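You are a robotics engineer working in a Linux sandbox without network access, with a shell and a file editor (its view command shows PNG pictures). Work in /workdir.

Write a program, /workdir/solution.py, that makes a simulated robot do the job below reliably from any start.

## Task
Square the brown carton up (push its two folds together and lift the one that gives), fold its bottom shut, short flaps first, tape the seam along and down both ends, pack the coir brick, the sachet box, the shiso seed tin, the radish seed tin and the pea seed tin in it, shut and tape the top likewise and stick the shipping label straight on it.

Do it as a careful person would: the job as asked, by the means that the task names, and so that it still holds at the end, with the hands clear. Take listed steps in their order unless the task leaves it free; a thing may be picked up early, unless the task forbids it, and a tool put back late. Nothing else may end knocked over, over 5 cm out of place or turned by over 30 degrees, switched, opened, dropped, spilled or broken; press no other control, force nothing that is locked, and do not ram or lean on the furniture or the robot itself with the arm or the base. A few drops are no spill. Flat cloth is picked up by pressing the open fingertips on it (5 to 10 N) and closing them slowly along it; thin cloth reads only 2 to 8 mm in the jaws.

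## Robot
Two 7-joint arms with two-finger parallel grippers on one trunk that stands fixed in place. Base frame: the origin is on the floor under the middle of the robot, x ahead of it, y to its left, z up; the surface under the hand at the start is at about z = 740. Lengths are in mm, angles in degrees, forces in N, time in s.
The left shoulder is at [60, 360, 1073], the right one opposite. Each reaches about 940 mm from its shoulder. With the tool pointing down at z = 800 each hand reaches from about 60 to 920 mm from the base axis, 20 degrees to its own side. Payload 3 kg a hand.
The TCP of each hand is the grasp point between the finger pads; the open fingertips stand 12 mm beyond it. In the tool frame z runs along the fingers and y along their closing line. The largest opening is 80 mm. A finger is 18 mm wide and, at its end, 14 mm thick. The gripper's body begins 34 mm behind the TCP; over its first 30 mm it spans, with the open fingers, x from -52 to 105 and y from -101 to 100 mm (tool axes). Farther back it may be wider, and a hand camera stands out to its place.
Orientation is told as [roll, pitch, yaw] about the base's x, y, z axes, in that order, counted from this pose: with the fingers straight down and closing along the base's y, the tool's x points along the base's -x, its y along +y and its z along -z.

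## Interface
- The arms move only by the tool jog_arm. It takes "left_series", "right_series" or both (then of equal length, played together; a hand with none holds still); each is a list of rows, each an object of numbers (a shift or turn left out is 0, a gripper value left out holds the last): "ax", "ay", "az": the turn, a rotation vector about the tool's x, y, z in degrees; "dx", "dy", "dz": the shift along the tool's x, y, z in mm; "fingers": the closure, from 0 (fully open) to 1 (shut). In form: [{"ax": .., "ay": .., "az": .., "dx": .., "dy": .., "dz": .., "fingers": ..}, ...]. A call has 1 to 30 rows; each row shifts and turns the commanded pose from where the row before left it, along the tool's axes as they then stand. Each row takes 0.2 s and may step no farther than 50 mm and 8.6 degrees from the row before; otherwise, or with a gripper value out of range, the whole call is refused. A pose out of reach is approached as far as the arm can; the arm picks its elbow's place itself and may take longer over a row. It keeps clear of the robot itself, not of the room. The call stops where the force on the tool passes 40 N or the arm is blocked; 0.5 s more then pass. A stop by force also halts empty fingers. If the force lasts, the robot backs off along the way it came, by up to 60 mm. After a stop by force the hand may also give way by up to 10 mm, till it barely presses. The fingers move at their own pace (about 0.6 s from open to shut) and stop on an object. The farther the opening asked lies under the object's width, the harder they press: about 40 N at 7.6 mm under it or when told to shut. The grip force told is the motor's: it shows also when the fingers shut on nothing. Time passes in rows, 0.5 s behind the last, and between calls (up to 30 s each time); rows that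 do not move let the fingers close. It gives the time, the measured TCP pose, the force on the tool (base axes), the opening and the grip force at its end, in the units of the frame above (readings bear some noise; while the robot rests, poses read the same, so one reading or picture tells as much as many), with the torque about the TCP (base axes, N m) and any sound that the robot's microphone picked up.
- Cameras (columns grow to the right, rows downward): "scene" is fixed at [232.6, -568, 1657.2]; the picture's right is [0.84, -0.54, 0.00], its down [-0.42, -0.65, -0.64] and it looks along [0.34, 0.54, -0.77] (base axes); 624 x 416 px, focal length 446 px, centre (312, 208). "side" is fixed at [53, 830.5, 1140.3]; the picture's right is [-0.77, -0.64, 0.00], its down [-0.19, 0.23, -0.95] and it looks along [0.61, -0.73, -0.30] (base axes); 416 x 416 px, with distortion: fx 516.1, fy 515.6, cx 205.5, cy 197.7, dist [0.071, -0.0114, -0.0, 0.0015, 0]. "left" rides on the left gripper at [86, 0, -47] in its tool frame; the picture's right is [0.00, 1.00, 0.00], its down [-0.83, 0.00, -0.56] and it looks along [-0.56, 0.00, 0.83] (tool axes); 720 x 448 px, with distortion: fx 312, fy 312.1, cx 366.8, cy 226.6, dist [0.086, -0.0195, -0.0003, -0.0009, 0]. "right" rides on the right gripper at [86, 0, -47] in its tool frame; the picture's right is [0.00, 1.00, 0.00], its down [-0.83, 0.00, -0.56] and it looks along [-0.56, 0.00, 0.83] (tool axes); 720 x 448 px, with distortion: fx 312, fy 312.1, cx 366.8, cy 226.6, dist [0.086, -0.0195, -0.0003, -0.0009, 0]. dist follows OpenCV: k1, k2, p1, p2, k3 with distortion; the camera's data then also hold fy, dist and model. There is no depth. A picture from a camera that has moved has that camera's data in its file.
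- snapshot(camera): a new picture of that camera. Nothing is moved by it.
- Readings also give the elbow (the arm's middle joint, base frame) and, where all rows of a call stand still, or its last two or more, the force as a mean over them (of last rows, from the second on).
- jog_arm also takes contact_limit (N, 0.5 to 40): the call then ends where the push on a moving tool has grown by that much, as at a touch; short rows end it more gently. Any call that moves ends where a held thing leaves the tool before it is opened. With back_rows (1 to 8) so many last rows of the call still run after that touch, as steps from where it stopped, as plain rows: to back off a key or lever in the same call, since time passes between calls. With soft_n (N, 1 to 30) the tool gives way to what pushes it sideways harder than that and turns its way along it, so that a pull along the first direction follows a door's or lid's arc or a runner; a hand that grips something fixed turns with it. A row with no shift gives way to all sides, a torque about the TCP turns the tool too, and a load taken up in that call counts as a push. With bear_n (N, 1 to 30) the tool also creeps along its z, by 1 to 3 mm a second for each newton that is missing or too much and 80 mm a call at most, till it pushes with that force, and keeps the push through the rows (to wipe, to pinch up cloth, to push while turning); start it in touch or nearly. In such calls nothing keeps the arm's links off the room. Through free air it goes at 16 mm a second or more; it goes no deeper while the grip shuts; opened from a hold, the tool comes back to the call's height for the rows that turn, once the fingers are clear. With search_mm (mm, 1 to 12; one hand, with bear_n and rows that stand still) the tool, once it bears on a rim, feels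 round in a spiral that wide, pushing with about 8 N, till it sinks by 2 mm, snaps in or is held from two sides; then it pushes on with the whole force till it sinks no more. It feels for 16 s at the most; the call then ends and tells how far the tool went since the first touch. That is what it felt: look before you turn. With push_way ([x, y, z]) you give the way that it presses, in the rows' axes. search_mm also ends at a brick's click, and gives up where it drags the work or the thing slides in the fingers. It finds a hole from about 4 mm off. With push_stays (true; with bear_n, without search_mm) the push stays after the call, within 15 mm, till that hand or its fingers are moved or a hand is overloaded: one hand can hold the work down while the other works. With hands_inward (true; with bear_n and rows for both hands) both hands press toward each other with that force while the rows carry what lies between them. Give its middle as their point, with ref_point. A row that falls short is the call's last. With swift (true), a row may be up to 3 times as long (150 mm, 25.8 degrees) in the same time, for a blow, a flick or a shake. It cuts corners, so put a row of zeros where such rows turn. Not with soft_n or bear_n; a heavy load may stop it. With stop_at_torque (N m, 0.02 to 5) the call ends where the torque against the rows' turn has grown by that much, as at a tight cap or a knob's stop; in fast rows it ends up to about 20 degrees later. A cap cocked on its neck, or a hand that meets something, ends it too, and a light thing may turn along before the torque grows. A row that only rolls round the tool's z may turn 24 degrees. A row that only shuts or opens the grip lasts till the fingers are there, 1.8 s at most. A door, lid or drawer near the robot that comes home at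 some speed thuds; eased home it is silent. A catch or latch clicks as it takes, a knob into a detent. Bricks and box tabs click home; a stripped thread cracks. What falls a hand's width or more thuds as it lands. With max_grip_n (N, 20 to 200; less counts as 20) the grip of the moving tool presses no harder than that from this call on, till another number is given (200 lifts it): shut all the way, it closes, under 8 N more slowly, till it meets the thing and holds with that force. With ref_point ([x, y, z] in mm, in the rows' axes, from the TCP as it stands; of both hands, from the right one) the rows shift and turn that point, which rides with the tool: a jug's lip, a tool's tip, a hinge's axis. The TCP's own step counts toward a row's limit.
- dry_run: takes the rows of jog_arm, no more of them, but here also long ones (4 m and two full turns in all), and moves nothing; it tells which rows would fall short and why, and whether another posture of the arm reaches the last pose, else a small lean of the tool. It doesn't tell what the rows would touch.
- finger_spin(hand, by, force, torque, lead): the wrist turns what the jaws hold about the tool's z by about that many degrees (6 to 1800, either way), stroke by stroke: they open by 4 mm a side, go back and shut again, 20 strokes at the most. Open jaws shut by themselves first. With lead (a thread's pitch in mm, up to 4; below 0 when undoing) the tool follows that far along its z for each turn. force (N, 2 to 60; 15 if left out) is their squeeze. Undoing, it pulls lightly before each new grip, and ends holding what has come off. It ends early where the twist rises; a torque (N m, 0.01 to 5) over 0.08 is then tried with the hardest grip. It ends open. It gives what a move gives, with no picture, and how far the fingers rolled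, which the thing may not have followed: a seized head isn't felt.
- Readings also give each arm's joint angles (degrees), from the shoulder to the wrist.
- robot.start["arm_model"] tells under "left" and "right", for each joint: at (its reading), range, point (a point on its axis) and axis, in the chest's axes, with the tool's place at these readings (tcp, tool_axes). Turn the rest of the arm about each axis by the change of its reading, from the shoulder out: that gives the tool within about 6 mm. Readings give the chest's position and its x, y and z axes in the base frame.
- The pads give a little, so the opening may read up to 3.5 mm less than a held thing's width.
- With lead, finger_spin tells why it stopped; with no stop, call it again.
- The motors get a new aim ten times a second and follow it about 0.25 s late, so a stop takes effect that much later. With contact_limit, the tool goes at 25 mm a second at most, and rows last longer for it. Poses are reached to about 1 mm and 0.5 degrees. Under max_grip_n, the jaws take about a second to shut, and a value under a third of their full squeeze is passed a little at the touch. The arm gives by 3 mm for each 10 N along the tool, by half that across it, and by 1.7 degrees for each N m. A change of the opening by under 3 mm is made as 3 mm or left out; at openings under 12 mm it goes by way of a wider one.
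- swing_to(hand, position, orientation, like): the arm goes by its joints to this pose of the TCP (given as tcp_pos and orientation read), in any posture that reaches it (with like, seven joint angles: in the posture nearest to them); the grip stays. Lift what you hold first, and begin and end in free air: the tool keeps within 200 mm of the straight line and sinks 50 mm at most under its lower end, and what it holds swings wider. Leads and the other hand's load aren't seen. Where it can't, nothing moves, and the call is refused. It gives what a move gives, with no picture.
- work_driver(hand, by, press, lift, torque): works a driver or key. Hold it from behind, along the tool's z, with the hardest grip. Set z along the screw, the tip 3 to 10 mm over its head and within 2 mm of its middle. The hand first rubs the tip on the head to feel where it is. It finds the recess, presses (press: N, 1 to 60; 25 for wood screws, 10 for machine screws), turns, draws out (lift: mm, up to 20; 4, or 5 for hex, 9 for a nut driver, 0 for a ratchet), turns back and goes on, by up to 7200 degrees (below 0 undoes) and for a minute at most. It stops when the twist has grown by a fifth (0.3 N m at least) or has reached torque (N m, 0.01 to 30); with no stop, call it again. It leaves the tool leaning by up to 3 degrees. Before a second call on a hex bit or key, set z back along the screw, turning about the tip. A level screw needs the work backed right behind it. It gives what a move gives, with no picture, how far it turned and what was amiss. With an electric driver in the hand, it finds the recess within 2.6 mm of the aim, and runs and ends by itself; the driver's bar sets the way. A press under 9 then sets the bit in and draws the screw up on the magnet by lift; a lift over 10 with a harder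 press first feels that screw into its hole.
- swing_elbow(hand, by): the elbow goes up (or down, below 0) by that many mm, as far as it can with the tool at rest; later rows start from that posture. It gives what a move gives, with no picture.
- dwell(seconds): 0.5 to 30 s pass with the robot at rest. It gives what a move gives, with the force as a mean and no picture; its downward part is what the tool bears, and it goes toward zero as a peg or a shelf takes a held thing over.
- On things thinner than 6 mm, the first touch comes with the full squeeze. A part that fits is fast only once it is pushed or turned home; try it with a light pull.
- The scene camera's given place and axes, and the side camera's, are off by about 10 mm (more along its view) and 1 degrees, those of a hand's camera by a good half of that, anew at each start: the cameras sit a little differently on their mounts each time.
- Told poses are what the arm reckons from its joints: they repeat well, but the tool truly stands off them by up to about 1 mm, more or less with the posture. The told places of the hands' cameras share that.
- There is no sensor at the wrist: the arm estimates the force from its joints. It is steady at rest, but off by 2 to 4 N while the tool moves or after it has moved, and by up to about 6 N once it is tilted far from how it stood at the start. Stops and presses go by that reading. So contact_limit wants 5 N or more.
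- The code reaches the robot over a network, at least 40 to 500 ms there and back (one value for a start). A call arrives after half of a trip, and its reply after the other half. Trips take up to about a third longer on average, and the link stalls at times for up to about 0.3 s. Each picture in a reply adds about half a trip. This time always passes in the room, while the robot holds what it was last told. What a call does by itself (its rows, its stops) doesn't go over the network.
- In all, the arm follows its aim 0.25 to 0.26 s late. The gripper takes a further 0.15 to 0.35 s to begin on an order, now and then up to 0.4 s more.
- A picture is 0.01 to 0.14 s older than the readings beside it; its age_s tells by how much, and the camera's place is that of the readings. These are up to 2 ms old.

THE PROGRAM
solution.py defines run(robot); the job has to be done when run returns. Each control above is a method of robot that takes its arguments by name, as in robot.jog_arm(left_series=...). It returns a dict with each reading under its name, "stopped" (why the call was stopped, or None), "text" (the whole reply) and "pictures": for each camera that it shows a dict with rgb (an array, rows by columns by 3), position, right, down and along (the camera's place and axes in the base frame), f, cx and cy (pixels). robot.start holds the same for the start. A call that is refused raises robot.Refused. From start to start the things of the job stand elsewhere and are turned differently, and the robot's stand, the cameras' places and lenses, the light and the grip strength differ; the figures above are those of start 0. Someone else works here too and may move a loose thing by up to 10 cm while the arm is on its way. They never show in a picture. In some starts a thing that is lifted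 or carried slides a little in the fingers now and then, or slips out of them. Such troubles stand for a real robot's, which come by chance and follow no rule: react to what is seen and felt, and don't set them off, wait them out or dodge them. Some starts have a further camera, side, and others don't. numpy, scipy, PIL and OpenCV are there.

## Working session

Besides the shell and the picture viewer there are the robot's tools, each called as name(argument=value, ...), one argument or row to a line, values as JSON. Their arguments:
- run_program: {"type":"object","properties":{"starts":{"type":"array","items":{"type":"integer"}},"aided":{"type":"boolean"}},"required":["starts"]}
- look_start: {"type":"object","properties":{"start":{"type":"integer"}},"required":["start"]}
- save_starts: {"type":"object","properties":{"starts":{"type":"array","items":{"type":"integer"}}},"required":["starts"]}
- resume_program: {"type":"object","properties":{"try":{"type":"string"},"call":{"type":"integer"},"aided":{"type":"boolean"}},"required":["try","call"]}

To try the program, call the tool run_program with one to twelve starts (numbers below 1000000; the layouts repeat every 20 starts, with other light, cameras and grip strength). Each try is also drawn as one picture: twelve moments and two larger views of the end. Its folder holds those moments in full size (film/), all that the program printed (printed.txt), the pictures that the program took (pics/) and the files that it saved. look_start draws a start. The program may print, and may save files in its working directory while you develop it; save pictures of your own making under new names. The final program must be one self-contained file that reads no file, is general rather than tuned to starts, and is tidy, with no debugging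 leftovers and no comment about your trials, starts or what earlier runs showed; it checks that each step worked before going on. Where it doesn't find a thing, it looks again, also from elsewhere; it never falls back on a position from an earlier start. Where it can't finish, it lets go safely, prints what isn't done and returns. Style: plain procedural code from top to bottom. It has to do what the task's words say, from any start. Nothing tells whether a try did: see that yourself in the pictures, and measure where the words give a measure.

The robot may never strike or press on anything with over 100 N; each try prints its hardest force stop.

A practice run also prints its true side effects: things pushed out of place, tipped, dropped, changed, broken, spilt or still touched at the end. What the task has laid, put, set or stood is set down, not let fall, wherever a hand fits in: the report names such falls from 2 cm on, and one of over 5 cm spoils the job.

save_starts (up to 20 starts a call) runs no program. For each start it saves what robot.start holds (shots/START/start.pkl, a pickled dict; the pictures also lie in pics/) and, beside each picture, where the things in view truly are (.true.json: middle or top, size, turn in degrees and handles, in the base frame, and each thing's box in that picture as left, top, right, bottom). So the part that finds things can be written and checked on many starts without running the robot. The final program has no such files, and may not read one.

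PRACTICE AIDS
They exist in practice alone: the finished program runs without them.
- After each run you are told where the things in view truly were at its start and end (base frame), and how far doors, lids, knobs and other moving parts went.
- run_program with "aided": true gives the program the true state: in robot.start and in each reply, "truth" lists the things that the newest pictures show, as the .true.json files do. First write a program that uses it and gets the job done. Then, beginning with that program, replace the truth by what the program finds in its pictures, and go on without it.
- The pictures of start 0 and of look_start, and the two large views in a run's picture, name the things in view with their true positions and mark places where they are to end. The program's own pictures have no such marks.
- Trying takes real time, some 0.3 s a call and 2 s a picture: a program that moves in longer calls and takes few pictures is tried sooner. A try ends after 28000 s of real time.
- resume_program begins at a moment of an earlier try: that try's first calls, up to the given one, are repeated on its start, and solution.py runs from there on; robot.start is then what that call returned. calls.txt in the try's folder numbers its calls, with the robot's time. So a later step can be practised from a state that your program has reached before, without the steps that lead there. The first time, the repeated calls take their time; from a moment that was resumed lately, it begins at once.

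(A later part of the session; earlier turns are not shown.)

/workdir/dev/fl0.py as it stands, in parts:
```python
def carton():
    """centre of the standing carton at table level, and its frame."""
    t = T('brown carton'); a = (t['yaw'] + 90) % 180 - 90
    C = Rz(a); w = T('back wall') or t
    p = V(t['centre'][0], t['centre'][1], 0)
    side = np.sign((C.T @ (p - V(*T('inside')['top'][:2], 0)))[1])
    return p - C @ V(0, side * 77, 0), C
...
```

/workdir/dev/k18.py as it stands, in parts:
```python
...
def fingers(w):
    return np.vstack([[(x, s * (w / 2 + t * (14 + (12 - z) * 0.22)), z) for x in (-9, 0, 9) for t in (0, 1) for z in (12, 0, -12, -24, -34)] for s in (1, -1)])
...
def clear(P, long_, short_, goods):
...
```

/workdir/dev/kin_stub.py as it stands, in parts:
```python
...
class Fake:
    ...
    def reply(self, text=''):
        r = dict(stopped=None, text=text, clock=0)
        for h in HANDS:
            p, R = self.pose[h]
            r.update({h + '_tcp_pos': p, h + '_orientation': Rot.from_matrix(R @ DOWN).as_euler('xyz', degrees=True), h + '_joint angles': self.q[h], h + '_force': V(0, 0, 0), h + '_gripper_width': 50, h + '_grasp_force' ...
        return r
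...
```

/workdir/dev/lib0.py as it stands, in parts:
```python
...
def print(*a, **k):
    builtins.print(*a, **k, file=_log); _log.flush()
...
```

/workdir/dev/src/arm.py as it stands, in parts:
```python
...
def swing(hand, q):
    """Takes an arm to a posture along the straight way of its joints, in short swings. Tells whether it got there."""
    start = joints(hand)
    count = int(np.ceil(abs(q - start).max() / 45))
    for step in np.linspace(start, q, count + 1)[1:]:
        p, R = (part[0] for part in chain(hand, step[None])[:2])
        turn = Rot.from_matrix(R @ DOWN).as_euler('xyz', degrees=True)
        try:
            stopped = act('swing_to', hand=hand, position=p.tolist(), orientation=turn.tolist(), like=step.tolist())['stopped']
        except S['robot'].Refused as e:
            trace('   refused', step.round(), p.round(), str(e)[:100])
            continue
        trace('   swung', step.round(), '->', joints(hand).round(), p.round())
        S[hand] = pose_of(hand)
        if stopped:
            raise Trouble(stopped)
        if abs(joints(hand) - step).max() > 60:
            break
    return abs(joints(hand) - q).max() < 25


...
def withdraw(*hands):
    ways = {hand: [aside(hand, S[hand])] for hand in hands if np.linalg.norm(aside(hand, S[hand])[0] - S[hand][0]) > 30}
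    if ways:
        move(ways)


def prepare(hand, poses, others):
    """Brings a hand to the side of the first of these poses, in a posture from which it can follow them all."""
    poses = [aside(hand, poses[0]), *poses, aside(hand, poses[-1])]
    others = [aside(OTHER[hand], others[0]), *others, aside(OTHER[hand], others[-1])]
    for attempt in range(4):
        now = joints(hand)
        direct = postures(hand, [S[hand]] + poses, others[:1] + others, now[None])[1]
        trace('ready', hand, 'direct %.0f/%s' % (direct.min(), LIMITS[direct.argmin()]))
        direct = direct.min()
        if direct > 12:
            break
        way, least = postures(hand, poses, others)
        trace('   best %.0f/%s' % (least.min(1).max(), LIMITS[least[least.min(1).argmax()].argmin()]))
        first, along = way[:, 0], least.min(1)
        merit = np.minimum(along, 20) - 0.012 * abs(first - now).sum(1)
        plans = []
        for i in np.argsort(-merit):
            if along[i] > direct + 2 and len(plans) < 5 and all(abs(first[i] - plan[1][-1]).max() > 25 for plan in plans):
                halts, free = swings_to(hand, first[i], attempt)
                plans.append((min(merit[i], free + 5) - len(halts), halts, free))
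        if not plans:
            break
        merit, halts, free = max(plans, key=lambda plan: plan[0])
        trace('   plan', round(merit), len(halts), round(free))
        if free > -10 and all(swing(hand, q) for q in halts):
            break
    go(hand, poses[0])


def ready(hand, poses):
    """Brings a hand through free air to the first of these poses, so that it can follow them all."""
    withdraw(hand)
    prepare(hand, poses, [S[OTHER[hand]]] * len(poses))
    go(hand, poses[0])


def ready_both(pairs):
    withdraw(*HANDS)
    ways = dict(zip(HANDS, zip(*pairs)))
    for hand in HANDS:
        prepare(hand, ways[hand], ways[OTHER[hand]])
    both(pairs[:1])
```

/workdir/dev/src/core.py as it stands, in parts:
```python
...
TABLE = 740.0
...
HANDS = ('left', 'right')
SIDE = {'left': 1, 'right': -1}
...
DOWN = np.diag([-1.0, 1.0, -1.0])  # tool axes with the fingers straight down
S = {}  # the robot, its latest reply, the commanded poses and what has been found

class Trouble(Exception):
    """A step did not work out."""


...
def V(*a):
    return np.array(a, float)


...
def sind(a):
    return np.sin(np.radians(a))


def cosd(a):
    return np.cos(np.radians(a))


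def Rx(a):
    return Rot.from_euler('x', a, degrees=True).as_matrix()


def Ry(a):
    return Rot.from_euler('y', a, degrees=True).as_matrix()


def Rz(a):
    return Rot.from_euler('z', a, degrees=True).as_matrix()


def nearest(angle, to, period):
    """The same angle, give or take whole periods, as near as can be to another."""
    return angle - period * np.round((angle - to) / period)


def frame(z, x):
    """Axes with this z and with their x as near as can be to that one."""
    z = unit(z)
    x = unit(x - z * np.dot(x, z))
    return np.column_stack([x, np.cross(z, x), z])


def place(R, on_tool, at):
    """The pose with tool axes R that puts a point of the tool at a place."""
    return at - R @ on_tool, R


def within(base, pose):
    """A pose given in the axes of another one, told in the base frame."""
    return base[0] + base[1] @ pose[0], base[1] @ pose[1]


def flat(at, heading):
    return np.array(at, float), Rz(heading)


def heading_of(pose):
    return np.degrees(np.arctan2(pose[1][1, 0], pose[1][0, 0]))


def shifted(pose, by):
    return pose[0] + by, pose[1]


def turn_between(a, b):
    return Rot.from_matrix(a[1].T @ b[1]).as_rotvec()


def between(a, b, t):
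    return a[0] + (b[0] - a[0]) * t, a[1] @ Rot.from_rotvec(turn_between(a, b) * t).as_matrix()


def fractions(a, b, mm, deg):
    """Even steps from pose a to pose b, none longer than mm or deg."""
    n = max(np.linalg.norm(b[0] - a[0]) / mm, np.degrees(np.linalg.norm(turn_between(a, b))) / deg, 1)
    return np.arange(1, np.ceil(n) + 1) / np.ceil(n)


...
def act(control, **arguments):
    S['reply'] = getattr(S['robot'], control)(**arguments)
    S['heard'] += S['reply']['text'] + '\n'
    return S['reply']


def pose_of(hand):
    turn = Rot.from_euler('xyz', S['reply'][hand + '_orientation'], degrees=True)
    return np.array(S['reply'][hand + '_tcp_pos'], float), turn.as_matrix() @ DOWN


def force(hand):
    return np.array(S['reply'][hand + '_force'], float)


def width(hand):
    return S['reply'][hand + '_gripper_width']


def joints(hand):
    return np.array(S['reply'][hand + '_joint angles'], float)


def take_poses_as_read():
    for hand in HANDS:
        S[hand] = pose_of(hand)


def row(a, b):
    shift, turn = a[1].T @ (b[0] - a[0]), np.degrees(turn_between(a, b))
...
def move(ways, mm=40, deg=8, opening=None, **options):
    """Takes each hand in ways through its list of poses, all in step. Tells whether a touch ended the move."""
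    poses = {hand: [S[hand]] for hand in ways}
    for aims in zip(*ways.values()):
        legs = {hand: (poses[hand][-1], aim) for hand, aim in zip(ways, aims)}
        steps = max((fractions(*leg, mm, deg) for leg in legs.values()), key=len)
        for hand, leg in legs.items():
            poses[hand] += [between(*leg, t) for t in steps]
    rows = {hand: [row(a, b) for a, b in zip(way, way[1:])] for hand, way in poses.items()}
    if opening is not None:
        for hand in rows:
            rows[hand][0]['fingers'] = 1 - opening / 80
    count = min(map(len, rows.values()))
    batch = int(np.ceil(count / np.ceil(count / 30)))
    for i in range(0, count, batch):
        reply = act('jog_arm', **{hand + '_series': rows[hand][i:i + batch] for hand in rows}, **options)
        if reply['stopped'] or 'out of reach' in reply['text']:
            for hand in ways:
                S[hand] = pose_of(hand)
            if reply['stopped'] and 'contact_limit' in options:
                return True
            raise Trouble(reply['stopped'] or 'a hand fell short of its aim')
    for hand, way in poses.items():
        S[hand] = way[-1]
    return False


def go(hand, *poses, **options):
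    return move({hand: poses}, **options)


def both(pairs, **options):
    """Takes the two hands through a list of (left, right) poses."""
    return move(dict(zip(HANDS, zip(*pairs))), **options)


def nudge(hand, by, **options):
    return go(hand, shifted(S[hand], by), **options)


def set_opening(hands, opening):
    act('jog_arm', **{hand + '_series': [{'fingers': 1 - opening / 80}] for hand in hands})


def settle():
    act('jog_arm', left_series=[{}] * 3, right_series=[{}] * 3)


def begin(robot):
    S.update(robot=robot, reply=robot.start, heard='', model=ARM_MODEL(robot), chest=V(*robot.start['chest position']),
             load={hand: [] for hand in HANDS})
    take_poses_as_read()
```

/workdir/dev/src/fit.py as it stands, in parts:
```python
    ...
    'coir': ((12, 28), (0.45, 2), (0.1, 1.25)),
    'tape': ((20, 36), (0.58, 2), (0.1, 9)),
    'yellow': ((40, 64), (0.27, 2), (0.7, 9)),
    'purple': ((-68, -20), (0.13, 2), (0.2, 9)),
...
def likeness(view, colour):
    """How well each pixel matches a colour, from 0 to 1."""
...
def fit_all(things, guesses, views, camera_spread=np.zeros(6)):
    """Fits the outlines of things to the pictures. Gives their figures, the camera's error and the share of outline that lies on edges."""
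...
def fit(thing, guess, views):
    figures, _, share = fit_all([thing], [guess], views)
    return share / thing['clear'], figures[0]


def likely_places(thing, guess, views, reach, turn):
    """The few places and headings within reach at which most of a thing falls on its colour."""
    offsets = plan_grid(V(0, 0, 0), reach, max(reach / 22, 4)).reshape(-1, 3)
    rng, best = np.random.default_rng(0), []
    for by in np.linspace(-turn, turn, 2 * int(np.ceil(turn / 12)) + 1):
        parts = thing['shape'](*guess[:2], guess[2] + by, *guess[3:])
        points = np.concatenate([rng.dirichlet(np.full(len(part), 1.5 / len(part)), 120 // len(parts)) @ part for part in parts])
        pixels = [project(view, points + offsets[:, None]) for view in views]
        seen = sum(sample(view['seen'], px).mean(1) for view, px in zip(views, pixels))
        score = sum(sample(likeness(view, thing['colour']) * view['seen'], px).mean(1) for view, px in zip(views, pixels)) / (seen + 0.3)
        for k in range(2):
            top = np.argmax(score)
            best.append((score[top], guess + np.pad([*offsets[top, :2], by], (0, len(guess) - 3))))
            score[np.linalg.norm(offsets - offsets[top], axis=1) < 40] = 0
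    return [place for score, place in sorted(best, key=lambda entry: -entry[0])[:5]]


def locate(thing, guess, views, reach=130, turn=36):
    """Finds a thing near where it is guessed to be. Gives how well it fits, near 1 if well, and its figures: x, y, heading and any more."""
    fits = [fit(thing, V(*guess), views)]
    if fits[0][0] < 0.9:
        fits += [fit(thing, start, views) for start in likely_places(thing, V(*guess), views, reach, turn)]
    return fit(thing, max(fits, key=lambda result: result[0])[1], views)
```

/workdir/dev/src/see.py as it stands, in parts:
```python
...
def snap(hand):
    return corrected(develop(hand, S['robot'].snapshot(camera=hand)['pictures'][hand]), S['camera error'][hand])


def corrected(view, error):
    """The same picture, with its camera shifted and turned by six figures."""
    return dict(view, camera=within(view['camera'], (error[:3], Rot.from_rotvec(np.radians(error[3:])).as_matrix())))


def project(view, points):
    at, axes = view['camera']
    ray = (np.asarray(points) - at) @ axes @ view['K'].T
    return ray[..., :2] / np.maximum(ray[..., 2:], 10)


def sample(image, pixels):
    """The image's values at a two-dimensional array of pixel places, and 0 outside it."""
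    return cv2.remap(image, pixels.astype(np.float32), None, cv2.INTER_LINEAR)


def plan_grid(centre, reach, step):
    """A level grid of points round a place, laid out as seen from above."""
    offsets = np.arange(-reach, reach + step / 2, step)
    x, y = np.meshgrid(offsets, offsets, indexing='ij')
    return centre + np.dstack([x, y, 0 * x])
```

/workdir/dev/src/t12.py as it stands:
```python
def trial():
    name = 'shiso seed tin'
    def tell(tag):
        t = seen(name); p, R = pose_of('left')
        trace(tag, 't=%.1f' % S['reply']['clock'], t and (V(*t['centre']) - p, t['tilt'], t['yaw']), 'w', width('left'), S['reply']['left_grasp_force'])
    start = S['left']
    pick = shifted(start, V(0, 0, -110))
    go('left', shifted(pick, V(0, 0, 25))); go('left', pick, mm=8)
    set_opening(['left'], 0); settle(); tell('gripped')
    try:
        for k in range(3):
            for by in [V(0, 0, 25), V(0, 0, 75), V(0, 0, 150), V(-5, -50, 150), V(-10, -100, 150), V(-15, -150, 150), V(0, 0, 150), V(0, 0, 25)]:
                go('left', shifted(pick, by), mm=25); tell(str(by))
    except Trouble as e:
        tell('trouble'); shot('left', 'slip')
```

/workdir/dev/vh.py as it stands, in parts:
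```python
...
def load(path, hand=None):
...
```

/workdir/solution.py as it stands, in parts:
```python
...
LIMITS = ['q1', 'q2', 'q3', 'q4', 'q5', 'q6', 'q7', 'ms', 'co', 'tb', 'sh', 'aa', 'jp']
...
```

View /tmp/m.png

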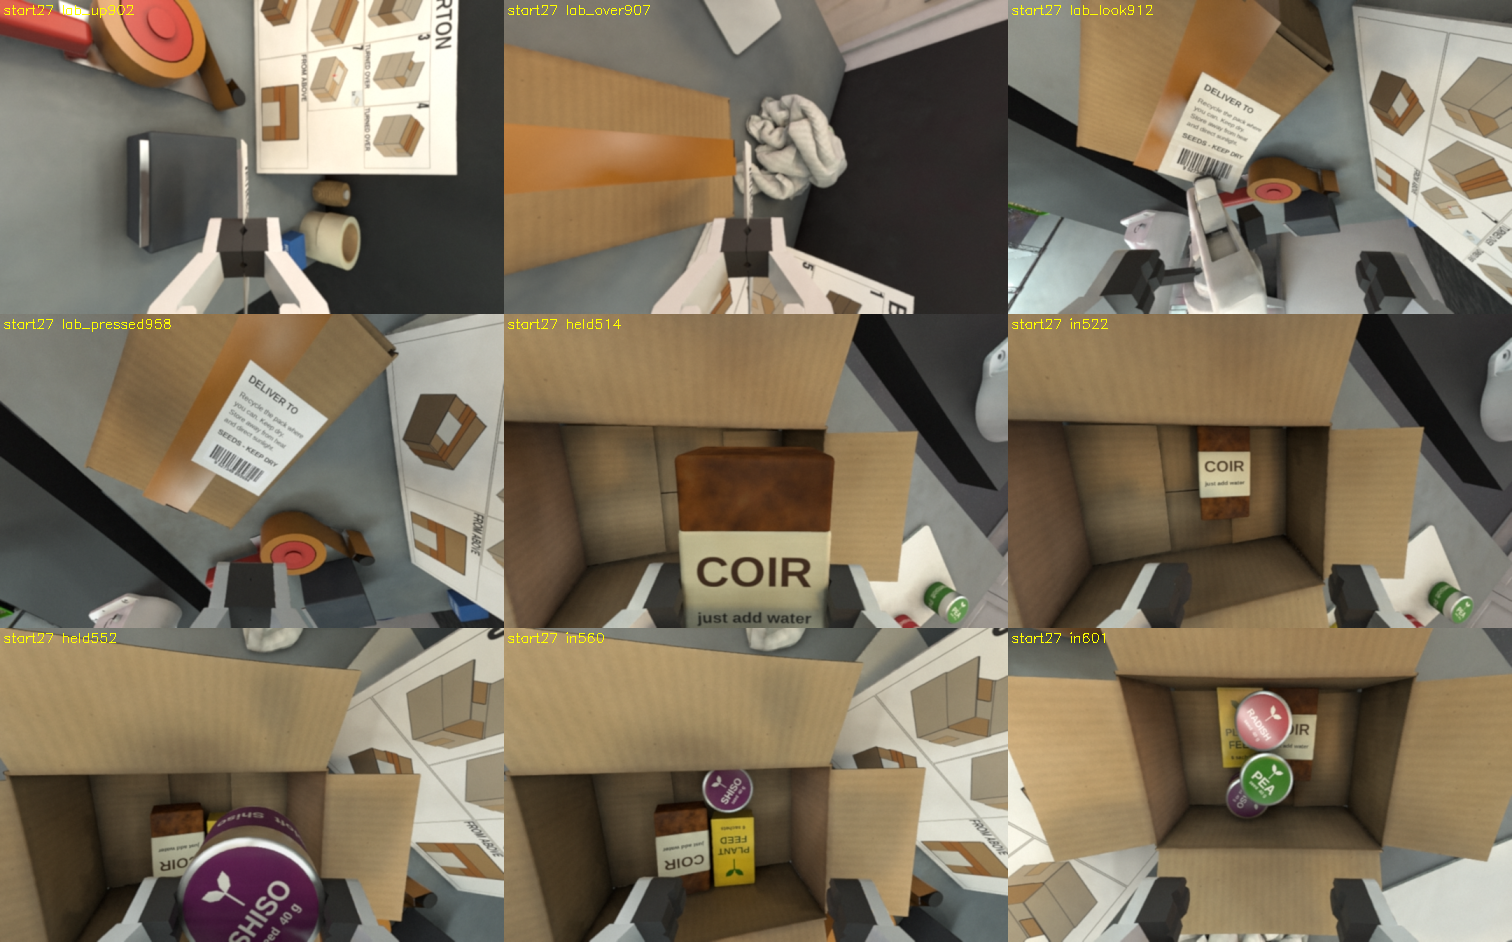

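```bash
cd /workdir/dev; cp -r src src_aided; cd src; rm -f t9.py t10.py t11.py t12.py aid.py end.py
python3 - <<'E'
import re
s = open('core.py').read()
s = s.replace('''class Trouble(Exception):
    """A step did not work out."""
''', '''class Trouble(Exception):
    """A step did not work out."""
''')
s = s.replace('''    S['reply'] = getattr(S['robot'], control)(**arguments)
    S['heard'] += S['reply']['text'] + '\\n'
    return S['reply']
''', '''    try:
        S['reply'] = getattr(S['robot'], control)(**arguments)
    except S['robot'].Refused as refusal:
        raise Trouble(refusal)
    return S['reply']
''')
s = s.replace('''def take_poses_as_read():
    for hand in HANDS:
        S[hand] = pose_of(hand)


''', '')
s = s.replace('''            if reply['stopped'] and 'contact_limit' in options:
''', '''            if reply['stopped'] and 'contact_limit' in options and 'left the tool' not in reply['stopped']:
''')
s = s[:s.index('\n\ndef begin(robot)')]
s = s.replace('''def heading_of(pose):''', '''def lying_at(figures, height=0):
    """The pose of a thing whose figures are x, y and heading."""
    return flat(V(*figures[:2], height), figures[2])


def heading_of(pose):''')
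s = s.replace('''def turn_between(a, b):''', '''def raised(pose, by):
    return shifted(pose, V(0, 0, by))


def turn_between(a, b):''')
s = s.replace('''def nudge(hand, by, **options):
    return go(hand, shifted(S[hand], by), **options)


''', '')
open('core.py', 'w').write(s)

s = open('arm.py').read()
s = s.replace('''        except S['robot'].Refused as e:
            trace('   refused', step.round(), p.round(), str(e)[:100])
            continue
        trace('   swung', step.round(), '->', joints(hand).round(), p.round())
''', '''        except Trouble:
            continue
''')
s = s.replace('''        direct = postures(hand, [S[hand]] + poses, others[:1] + others, now[None])[1]
        trace('ready', hand, 'direct %.0f/%s' % (direct.min(), LIMITS[direct.argmin()]))
        direct = direct.min()
''', '''        direct = postures(hand, [S[hand]] + poses, others[:1] + others, now[None])[1].min()
''')
s = re.sub(r"        trace\(.*\n", '', s)
s = s.replace("turn = Rot.from_matrix(R @ DOWN).as_euler('xyz', degrees=True)", "turn = angles_of(R @ DOWN)")
s = s.replace("orientation=turn.tolist()", "orientation=turn")
open('arm.py', 'w').write(s)

s = open('core.py').read()
s = s.replace('''def nearest(angle''', '''def angles_of(R):
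    """Roll, pitch and yaw."""
    yaw = np.degrees(np.arctan2(R[1, 0], R[0, 0]))
    rest = Rz(-yaw) @ R
    return np.degrees([np.arctan2(-rest[1, 2], rest[1, 1]), np.arctan2(-rest[2, 0], rest[0, 0])]).tolist() + [float(yaw)]


def nearest(angle''')
s = s.replace("    return np.degrees(np.arctan2(pose[1][1, 0], pose[1][0, 0]))", "    return angles_of(pose[1])[2]")
open('core.py', 'w').write(s)

s = open('fit.py').read()
s = s.replace("    'tape': ((20, 36), (0.58, 2), (0.1, 9)),\n", '')
old = s[s.index("def likely_places"):s.index("def locate(")]
new = '''def likely_places(thing, guess, views, reach, turn):
    """The few places and headings within reach at which a thing falls on its colour and its surroundings do not."""
    offsets = plan_grid(V(0, 0, 0), reach, max(reach / 30, 4)).reshape(-1, 3)
    rng, best = np.random.default_rng(0), []

    def share(points):
        pixels = [project(view, points + offsets[:, None]) for view in views]
        seen = sum(sample(view['seen'], px).mean(1) for view, px in zip(views, pixels))
        return sum(sample(likeness(view, thing['colour']) * view['seen'], px).mean(1) for view, px in zip(views, pixels)) / (seen + 0.3)

    for by in np.linspace(-turn, turn, 2 * int(np.ceil(turn / 12)) + 1):
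        parts = thing['shape'](*guess[:2], guess[2] + by, *guess[3:])
        inside = np.concatenate([rng.dirichlet(np.full(len(part), 1.5 / len(part)), 120 // len(parts)) @ part for part in parts])
        corners = np.concatenate(parts)
        score = share(inside) - 0.5 * share(corners + 0.5 * (corners - corners.mean(0)))
        for _ in range(3):
            top = np.argmax(score)
            best.append((score[top], guess + np.pad([*offsets[top, :2], by], (0, len(guess) - 3))))
            score[np.linalg.norm(offsets - offsets[top], axis=1) < 40] = -1
    return [place for score, place in sorted(best, key=lambda entry: -entry[0])[:5]]


'''
s = s.replace(old, new)
s = s.replace('''def locate(thing, guess, views, reach=130, turn=36):
    """Finds a thing near where it is guessed to be. Gives how well it fits, near 1 if well, and its figures: x, y, heading and any more."""
    fits = [fit(thing, V(*guess), views)]
    if fits[0][0] < 0.9:
        fits += [fit(thing, start, views) for start in likely_places(thing, V(*guess), views, reach, turn)]
''', '''def locate(thing, guess, views, reach=130):
    """Finds a thing near where it is guessed to be. Gives how well it fits, near 1 if well, and its figures: x, y, heading and any more."""
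    fits = [fit(thing, guess, views)]
    if fits[0][0] < 0.8:
        fits += [fit(thing, start, views) for start in likely_places(thing, guess, views, reach, thing['turn'])]
''')
open('fit.py', 'w').write(s)
E
cat > shapes.py <<'E'


# ---------------------------------------------------------------- the shapes of things, as lists of convex parts

HALF_LENGTH, HALF_WIDTH = 113.75, 78.5  # of the carton, outside
TOPS = {'bottom up': 918.75, 'upright': 845.5}  # the height of the carton's face that is on top
BOARD_TOP, GUN_MIDDLE, FEEDER_TOP = 746.0, 769.0, 815.0


def block(xs, ys, zs):
    return np.array([(x, y, z) for x in xs for y in ys for z in zs], float)


def disc(x, y, z, radius):
    return np.array([(x + radius * cosd(a), y + radius * sind(a), z) for a in range(0, 360, 15)])


def laid(parts, x, y, heading, z=0):
    turn = Rz(heading).T
    return [part @ turn + V(x, y, z) for part in parts]


def off_board(points):
    """How far points lie outside the picking board's rim."""
    middle, axes = lying_at(S['at']['picking board'])
    return (abs((points - middle) @ axes)[..., :2] - V(95, 140)).max(-1)


def ground(x, y):
    """The height of what a good stands on there."""
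    return TABLE if 'picking board' in S['at'] and off_board(V(x, y, 0)) > 0 else BOARD_TOP


def rigid(colour, clear, turn, *parts, height=lambda x, y: 0):
    """A thing of one colour that lies level; clear is the share of its outline that stands out, turn how far it may be turned."""
    return dict(shape=lambda x, y, heading: laid(parts, x, y, heading, height(x, y)), colour=colour, clear=clear, turn=turn, spread=V(20, 20, 10))


def tube_shape(x, y, heading, lean):
    """The opened carton, lying on an end wall with its long walls leaning. x and y are those of its middle at height 900."""
    parts = [block((-50.5, 50.5), (-78.5, 78.5), (0, 226)), block((-126.5, 126.5), (-78.5, 78.5), (4, 222)), block((-123, 123), (-73, 73), (0, 226))]
    slant = np.array([(1, 0, 0), (0, 1, 0), (0, sind(lean), cosd(lean))])
    return laid([part @ slant + V(0, (TABLE - 900) * slant[2, 1] / slant[2, 2], TABLE) for part in parts], x, y, heading)


def standing(top):
    """The standing carton, its end walls skewed by shear, with the angles of the two long flaps and the two short ones on top."""
    def shape(x, y, heading, shear, *flaps):
        parts = [block((-112, 112), (-78, 78), (TABLE - 0.5, top))]
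        for angle, turn, (hinge, drop, half) in zip(flaps, (90, -90, 180, 0), [(77, 1.75, 107.5)] * 2 + [(112, 5.75, 72)] * 2):
            parts.append((block((-1.75, 1.75), (-half, half), (0, 75)) @ Ry(-angle).T + V(hinge, 0, top - drop)) @ Rz(turn).T)
        return laid([part + np.outer(part[:, 1], V(sind(shear), 0, 0)) for part in parts], x, y, heading)
    return dict(shape=shape, colour='card', clear=0.9, turn=36, spread=V(20, 20, 10, 3, 15, 15, 15, 15))


LABEL = block((-50.3, 50.3), (-38.3, 38.3), (0,))
LOOKS = {
    'flat': rigid('card', 0.85, 36, block((-50.5, 50.5), (-182, 184), (741, 747)), block((-126.5, 126.5), (-179, 35), (744, 752)),
                  block((-123.5, 123.5), (35, 181), (744, 749))),
    'tube': dict(shape=tube_shape, colour='card', clear=0.8, turn=36, spread=V(20, 20, 10, 10)),
    'bottom up': standing(TOPS['bottom up']),
    'on end': rigid('card', 0.85, 36, block((-89.5, 89.5), (-78, 78), (TABLE, 966))),
    'upright': standing(TOPS['upright']),
    'picking board': rigid('pale', 0.75, 90, block((-95, 95), (-140, 140), (744, BOARD_TOP))),
    'coir brick': rigid('coir', 0.68, 90, block((-25.7, 25.7), (-49.7, 49.7), (0.5, 33)), height=ground),
    'sachet box': rigid('yellow', 0.95, 90, block((-23.8, 23.8), (-42.3, 42.3), (0, 29.5)), height=ground),
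    'shiso seed tin': rigid('purple', 0.9, 0, disc(0, 0, 40, 24.2), height=ground),
    'radish seed tin': rigid('red', 0.9, 0, disc(0, 0, 40, 24.2), height=ground),
    'pea seed tin': rigid('green', 0.9, 0, disc(0, 0, 40, 24.2), height=ground),
    'tape gun': rigid('red', 0.95, 72, block((-152.5, -22.5), (-28, -7), (754.5, 783)), disc(36.4, 9.6, 794, 38)),
    'label': rigid('white', 0.95, 36, LABEL + V(0, 0, FEEDER_TOP)),
}
E
cat > find.py <<'E'


# ---------------------------------------------------------------- looking for things

FITS = 0.6  # a thing counts as found where it fits better than this
VIEWPOINTS = [(V(-120, 0, 290), 0), (V(-10, 110, 270), -70), (V(-190, 40, 240), -15), (V(-10, -110, 270), 70), (V(30, 0, 290), 0)]


def looking_at(hand, target, viewpoint):
    """The pose in which a hand's camera looks at a place from a viewpoint: an offset from it, and a heading."""
    offset, heading = viewpoint[0] * V(1, SIDE[hand], 1), viewpoint[1] * SIDE[hand]
    target = np.clip(V(*target[:2], 770), V(420, -480, 0), V(580, 450, 999))
    return place(frame(-offset, Rz(heading) @ V(-1, 0, 0)) @ Ry(34.2), V(86, 0, -47), target + offset)


def find(hand, name, guess, views, reach=130):
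    """Finds a thing in these pictures or else in new ones from elsewhere, and notes where it is."""
    quality, figures = locate(LOOKS[name], guess, views, reach)
    for viewpoint in VIEWPOINTS:
        if quality < FITS:
            ready(hand, [looking_at(hand, guess, viewpoint)])
            quality, figures = locate(LOOKS[name], guess, [snap(hand)], 250)
    if quality < FITS:
        raise Trouble('the %s is not to be seen' % name)
    S['at'][name] = figures


def approach(hand, name, opening, way_for):
    """Brings a hand through the first two poses of a way that depends on where a thing is, till it is seen there. Gives the way."""
    for _ in range(4):
        was = S['at'][name]
        ready(hand, way_for(was))
        go(hand, way_for(was)[1], opening=opening)
        settle()
        there = S['reply']
        find(hand, name, was, [snap(hand)])
        if S['reply'] is there and (abs(S['at'][name] - was) < 8).all():
            return way_for(S['at'][name])
    raise Trouble('the %s does not stay in its place' % name)


def table_grey(views, middle):
    grid = plan_grid(V(*middle[:2], TABLE), 220, 10)
    return np.median(np.concatenate([sample(view['rgb'], project(view, grid))[sample(view['seen'], project(view, grid)) > 0.9] for view in views]), 0)


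def survey():
    """Finds the things on both sides of the table, and learns from several views of them how each hand's camera is off."""
    sought = {'left': list(GOODS), 'right': ['label', 'tape gun']}
    middles = {'left': V(560, 380, 0), 'right': V(560, -380, 0)}
    ready_both([[(V(380, 330 * SIDE[hand], 1030), DOWN) for hand in HANDS]])
    set_opening(HANDS, 80)
    S['at'], S['camera error'] = {}, {hand: np.zeros(6) for hand in HANDS}
    views = {hand: [snap(hand)] for hand in HANDS}
    for hand in HANDS:
        S['grey'][hand] = table_grey(views[hand], middles[hand])
        for name in sought[hand]:
            find(hand, name, middles[hand], views[hand], 250)
        middles[hand] = np.mean([S['at'][name] for name in sought[hand]], 0)
    S['shelf'] = S['at']['label'][0] + 45
    rounds = [[looking_at(hand, middles[hand], viewpoint) for hand in HANDS] for viewpoint in VIEWPOINTS]
    ready_both(rounds)
    for pair in rounds:
        both([pair])
        for hand in HANDS:
            views[hand].append(snap(hand))
    find_carton()
    for hand in HANDS:
        S['grey'][hand] = table_grey(views[hand], middles[hand])
        for name in sought[hand]:
            find(hand, name, S['at'][name], views[hand][1:2])
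        figures, S['camera error'][hand], share = fit_all([LOOKS[name] for name in sought[hand] + ['flat']], [S['at'][name] for name in sought[hand]] + [carton_guess('flat')],
                                                          views[hand], V(5, 5, 7, 0.6, 0.6, 0.6))
        if share < 0.3:
            raise Trouble('the views of the %s camera do not agree' % hand)
        S['at'].update(zip(sought[hand], figures))
    find('left', 'picking board', middles['left'], [corrected(view, S['camera error']['left']) for view in views['left']])
    x, gun = S['at']['label'][0], clear_of_feeder(S['at']['tape gun'], 4)
    S['spot'], S['seen at'] = V(np.clip(550, x - 100, x + 15), gun[1] + 272, 0), None


def carton_guess(form):
    return V(*S['centre'][:2], S['heading'], S['skew'], *S['flaps'])[:len(LOOKS[form]['spread'])]


def coverage(parts, views):
    """The pixels of card that the parts cover, less those of other colours."""
    total = 0
    for view in views:
        solid = np.zeros_like(view['seen'])
        for part in parts:
            cv2.fillConvexPoly(solid, cv2.convexHull(np.int32(project(view, part).clip(-2000, 2000) * 16)), 1, shift=4)
        total += np.vdot(solid * view['seen'], likeness(view, 'card') - 0.5)
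    return total


def locate_carton(form, views, reach):
    """Finds the carton in one of its forms, and tries every angle for each flap on its top."""
    _, figures = locate(LOOKS[form], carton_guess(form), views, reach)
    for k in range(4, len(figures)):
        trials = [np.where(np.arange(8) == k, angle, figures) for angle in [figures[k], *range(-90, 91, 6)]]
        scores = [coverage(LOOKS[form]['shape'](*trial), views) for trial in trials]
        if max(scores) > scores[0] + 150:
            figures = trials[np.argmax(scores)]
    return *fit(LOOKS[form], figures, views), form


def find_carton(*new_forms):
    """Gives the carton's pose. If a hand has moved since it was last seen, looks for it with both, in its last form or a new one."""
    for shift, reach in ((-20, 130), (-80, 250), (30, 250)):
        if S['seen at'] is not S['reply']:
            ready_both([[(S['centre'] + V(shift, 230 * SIDE[hand], 1075), Rx(-20 * SIDE[hand]) @ Rz(-90 * SIDE[hand]) @ DOWN) for hand in HANDS]])
            set_opening(HANDS, 80)
            S['views'] = [snap(hand) for hand in HANDS]
            quality, figures, form = max((locate_carton(form, S['views'], reach) for form in {S['form'], *new_forms}), key=lambda found: found[0])
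            if quality > FITS:
                x, y, heading, skew, *flaps = np.pad(figures, (0, 8 - len(figures)))
                S.update(centre=V(x, y, 0), heading=nearest(heading, -5, 180), skew=skew, flaps=V(*flaps), form=form, top=TOPS.get(form))
                S['seen at'] = S['reply']
    if S['seen at'] is not S['reply']:
        raise Trouble('the carton is not to be seen')
    return flat(S['centre'], S['heading'])


def has_form(form):
    find_carton(form)
    return S['form'] == form


def make_sure_of_carton():
    """Looks from where the hands are whether someone has moved the carton."""
    guess = carton_guess(S['form'])
    quality, figures = locate(LOOKS[S['form']], guess, [snap(hand) for hand in HANDS])
    if quality > 0.5 and np.linalg.norm(figures[:2] - guess[:2]) > 12:
        raise Trouble('the carton has been moved')
E
cat > square.py <<'E'


# ---------------------------------------------------------------- squaring the carton

def on_folds(sheet, long_slope, short_slope, crease_y, crease_z, squeeze):
    """Both hands' poses with a finger's side on each fold, the two lower walls sloping up from the crease between them."""
    angle = long_slope + short_slope
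    gap = 3 * sind(angle / 2) - 1 - squeeze
    overlap = np.interp(angle, [45, 90], [7, 16])
    left = V(0, crease_y + 220 * cosd(long_slope) + gap, crease_z + 220 * sind(long_slope))
    right = V(0, crease_y - 150 * cosd(short_slope) - gap, crease_z + 150 * sind(short_slope))
    leans = min(np.interp(angle, [20, 70], [0, 12]), 41 - short_slope), max(-3, long_slope - 41)
    return [within(sheet, place(Rx(lean) @ Rz(-90 * side) @ DOWN, V(-9, 0, 12 - overlap), fold))
            for lean, side, fold in zip(leans, (1, -1), (left, right))]


def opened_by(sheet, angle):
    long_slope = np.interp(angle, [2, 12, 25, 45, 135], [2, 11, 20, 30, 85])
    return on_folds(sheet, long_slope, angle - long_slope, np.interp(angle, [20, 60], [-35, 90]), np.interp(angle, [12, 25], [9, 16]),
                    np.interp(angle, [6, 12, 20, 30, 45], [8, 6, 4, 3, 2]))


def on_sheet(sheet, up):
    return [within(sheet, place(Rx(5 * side) @ Rz(-90 * side) @ DOWN, V(0, 0, 12), V(0, 105 * side, up))) for side in (1, -1)]


def gap_to_board(at):
    """The mm that the flat carton's left fold, and the fingers beside it, keep from the picking board."""
    return off_board(at + np.vstack([block((-38, -31, -24, 24, 31, 38), (210,), (0,)), block(range(-125, 126, 5), (185,), (0,))])).min()


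def squaring_place():
    """The place for the flat carton that leaves room for a hand beside the gun, and the most for one beside the board."""
    y, feeder = within(lying_at(S['at']['tape gun']), flat(ROLL, 0))[0][1] + 272, S['at']['label'][0]
    places = [V(x, y, TABLE) for x in np.clip(np.arange(feeder - 110, feeder + 16, 3), 425, 620)]
    return max(places, key=lambda at: min(gap_to_board(at), 12) - 0.02 * abs(at[0] - S['spot'][0]))


def lies_straight():
    sheet, goal = find_carton(), squaring_place()
    return abs(sheet[0][1] - goal[1]) < 5 and abs(sheet[0][0] - goal[0]) < np.clip(gap_to_board(goal), 6, 25) and abs(S['heading']) < 3


def lay_sheet_straight():
    """Slides the flat carton to the squaring place under the fingertips of both hands. Its fold eases the board out of the way."""
    sheet, goal = raised(find_carton(), TABLE), flat(squaring_place(), 0)
    beyond = shifted(goal, V(0, 30 * (gap_to_board(goal[0]) < -2), 0))
    way = [on_sheet(between(sheet, beyond, t), 7.5) for t in fractions(sheet, beyond, 15, 3)] + [on_sheet(goal, 7.5)]
    ready_both([on_sheet(sheet, 200), on_sheet(sheet, 7)] + way[::3])
    make_sure_of_carton()
    both([on_sheet(sheet, 22)], opening=48)
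    both([on_sheet(sheet, 7.5)], mm=2)
    both(way, mm=8)
    both([on_sheet(goal, 30), on_sheet(goal, 200)], mm=25)
    S.update(centre=goal[0] * V(1, 1, 0), heading=0)


def square_up():
    """Pushes the two folds together, lifts the one that gives and opens the carton past square, so that it stays a tube."""
    achieve(lies_straight, lay_sheet_straight)
    sheet = raised(find_carton(), TABLE)
    beside = [on_folds(sheet, 0.5, 0.5, -35, up, -7) for up in (200, 60, 22, 8.5)]
    opening = [opened_by(sheet, angle) for angle in [3, 4.5, 6, 8, 10, 12, 14.5, 17, 20, 23, 26, *range(30, 131, 5)]]
    easing = [on_folds(sheet, 82, 48 - 26 * t, 90, 16 - 4 * t, 2) for t in np.linspace(0, 1, 7)[1:]]
    ready_both(beside[::3] + opening[::5] + easing[1::2])
    make_sure_of_carton()
    both(beside[1:3], opening=48)
    both(beside[3:], mm=2.5)
    both([on_folds(sheet, 0.5, 0.5, -35, 8.5, 8)], mm=3)
    both(opening, mm=8)
    act('dwell', seconds=3)
    both(easing, mm=8)
    left = sheet[1] @ V(0, 1, 0)
    both([(S['left'], shifted(S['right'], -25 * left))], mm=2)
    both([(shifted(S['left'], 55 * left), S['right'])], mm=5)
    both([(shifted(S['left'], 60 * left + V(0, 0, 60)), shifted(S['right'], -100 * left + V(0, 0, 230)))])
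    S.update(centre=S['centre'] + 45 * left, skew=15)
E
cat > carry.py <<'E'


# ---------------------------------------------------------------- moving the carton between both hands

WORKING, LABELLING = -50, 30  # the carton's headings while it is folded, packed and taped, and while it is labelled


def clamp(centre, heading, roll, gap, tilt):
    """Both hands' poses with their fingertips gap mm off the carton's long walls, round a place. At roll 0 the cameras are underneath."""
    pair = []
    for side in (1, -1):
        R = Rz(heading) @ Ry(roll) @ frame(V(0, -side * cosd(tilt), -sind(tilt)), V(0, 0, -1))
        pair.append(place(R, V(0, 0, 12), centre + Rz(heading) @ V(0, side * (HALF_WIDTH + gap + 9 * abs(sind(tilt))), 0)))
    return pair


def clamp_way(stations, tilt):
    """Clamp poses in short steps through a list of (centre, heading, roll, gap)."""
    way = []
    for a, b in zip(stations, stations[1:]):
        count = int(max(np.linalg.norm(b[0] - a[0]) / 20, abs(b[1] - a[1]) / 5, abs(b[2] - a[2]) / 5, abs(b[3] - a[3]) / 3, 1))
        way += [clamp(*(u + (v - u) * (k + 1) / count for u, v in zip(a, b)), tilt) for k in range(count)]
    return way


def clear_of(station, up, by, tilt):
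    centre, heading, roll, gap = station
    return clamp(centre + V(0, 0, up), heading, roll, gap + by, tilt)


def carry(stations, tilt=0, slack=0):
    """Takes the carton between the fingertips of both hands and carries it through a list of (grip centre, heading, roll).

    The hands are slack mm farther apart at the first station."""
    stations = [(*station, -2.5 + slack * (k == 0)) for k, station in enumerate(stations)]
    first, last, way = stations[0], stations[-1], clamp_way(stations, tilt)
    before = [clear_of(first, 120, 90, tilt), clear_of(first, 0, 40, tilt), clear_of(first, 0, 0, tilt)]
    after = [clear_of(last, 0, 12, tilt), clear_of(last, 70, 40, tilt), clear_of(last, 1000 - last[0][2], 90, tilt)]
    ready_both(before + way[::3] + after)
    make_sure_of_carton()
    both(before[1:2], opening=64)
    both(before[2:], mm=4)
    settle()
    S['carrying'] = True
    both(way[:-1], mm=20, deg=5)
    both(way[-1:], mm=3)
    S['carrying'] = False
    both(after[:1], mm=5)
    both(after[1:])


def stand_bottom_up():
    """Straightens the tube, whose bottom faces the robot, and tips it on to its top flaps at the work spot."""
    tube, heading, slope = find_carton(), S['heading'], np.tan(np.radians(S['skew']))
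    leaning, straight = (within(tube, flat(V(0, y, 900), 0))[0] for y in (0, -160 * slope))
    end = S['spot'] + V(46.5, 0, 0)
    carry([(leaning, heading, 90), (straight, heading, 90), (straight + V(0, 0, 60), heading, 90), (end + V(-15, 0, 955), 0, 135),
           (end + V(0, 0, 900), 0, 180), (end + V(0, 0, 875), 0, 180), (end + V(0, 0, 865), 0, 180)], slack=39 * abs(slope) + 2)
    S.update(centre=S['spot'], heading=0, skew=0)


def stand_on_end():
    """Tips the carton from its top flaps on to an end wall."""
    achieve(lambda: stands_at(0), lambda: swivel(0))
    grip, heading, spot = within(find_carton(), flat(V(-46, 0, 892), 0))[0], S['heading'], S['spot']
    carry([(grip, heading, 0), (grip + V(0, 0, 70), heading, 10), (spot + V(-15, 10, 980), 0, 45), (spot + V(10, 20, 945), 0, 80),
           (spot + V(15, 20, 912), 0, 90), (spot + V(15, 20, 900), 0, 90)])
    S.update(centre=spot + V(-40, 20, 0), heading=0)


def stand_upright():
    """Tips the carton from its end wall on to its taped bottom."""
    grip, heading, spot = within(find_carton(), flat(V(-8, 0, 900), 0))[0], S['heading'], S['spot']
    carry([(grip, heading, 90), (grip + V(6, 0, 35), heading, 100), (spot + V(0, 10, 935), 0, 135), (spot + V(35, 0, 880), 0, 165),
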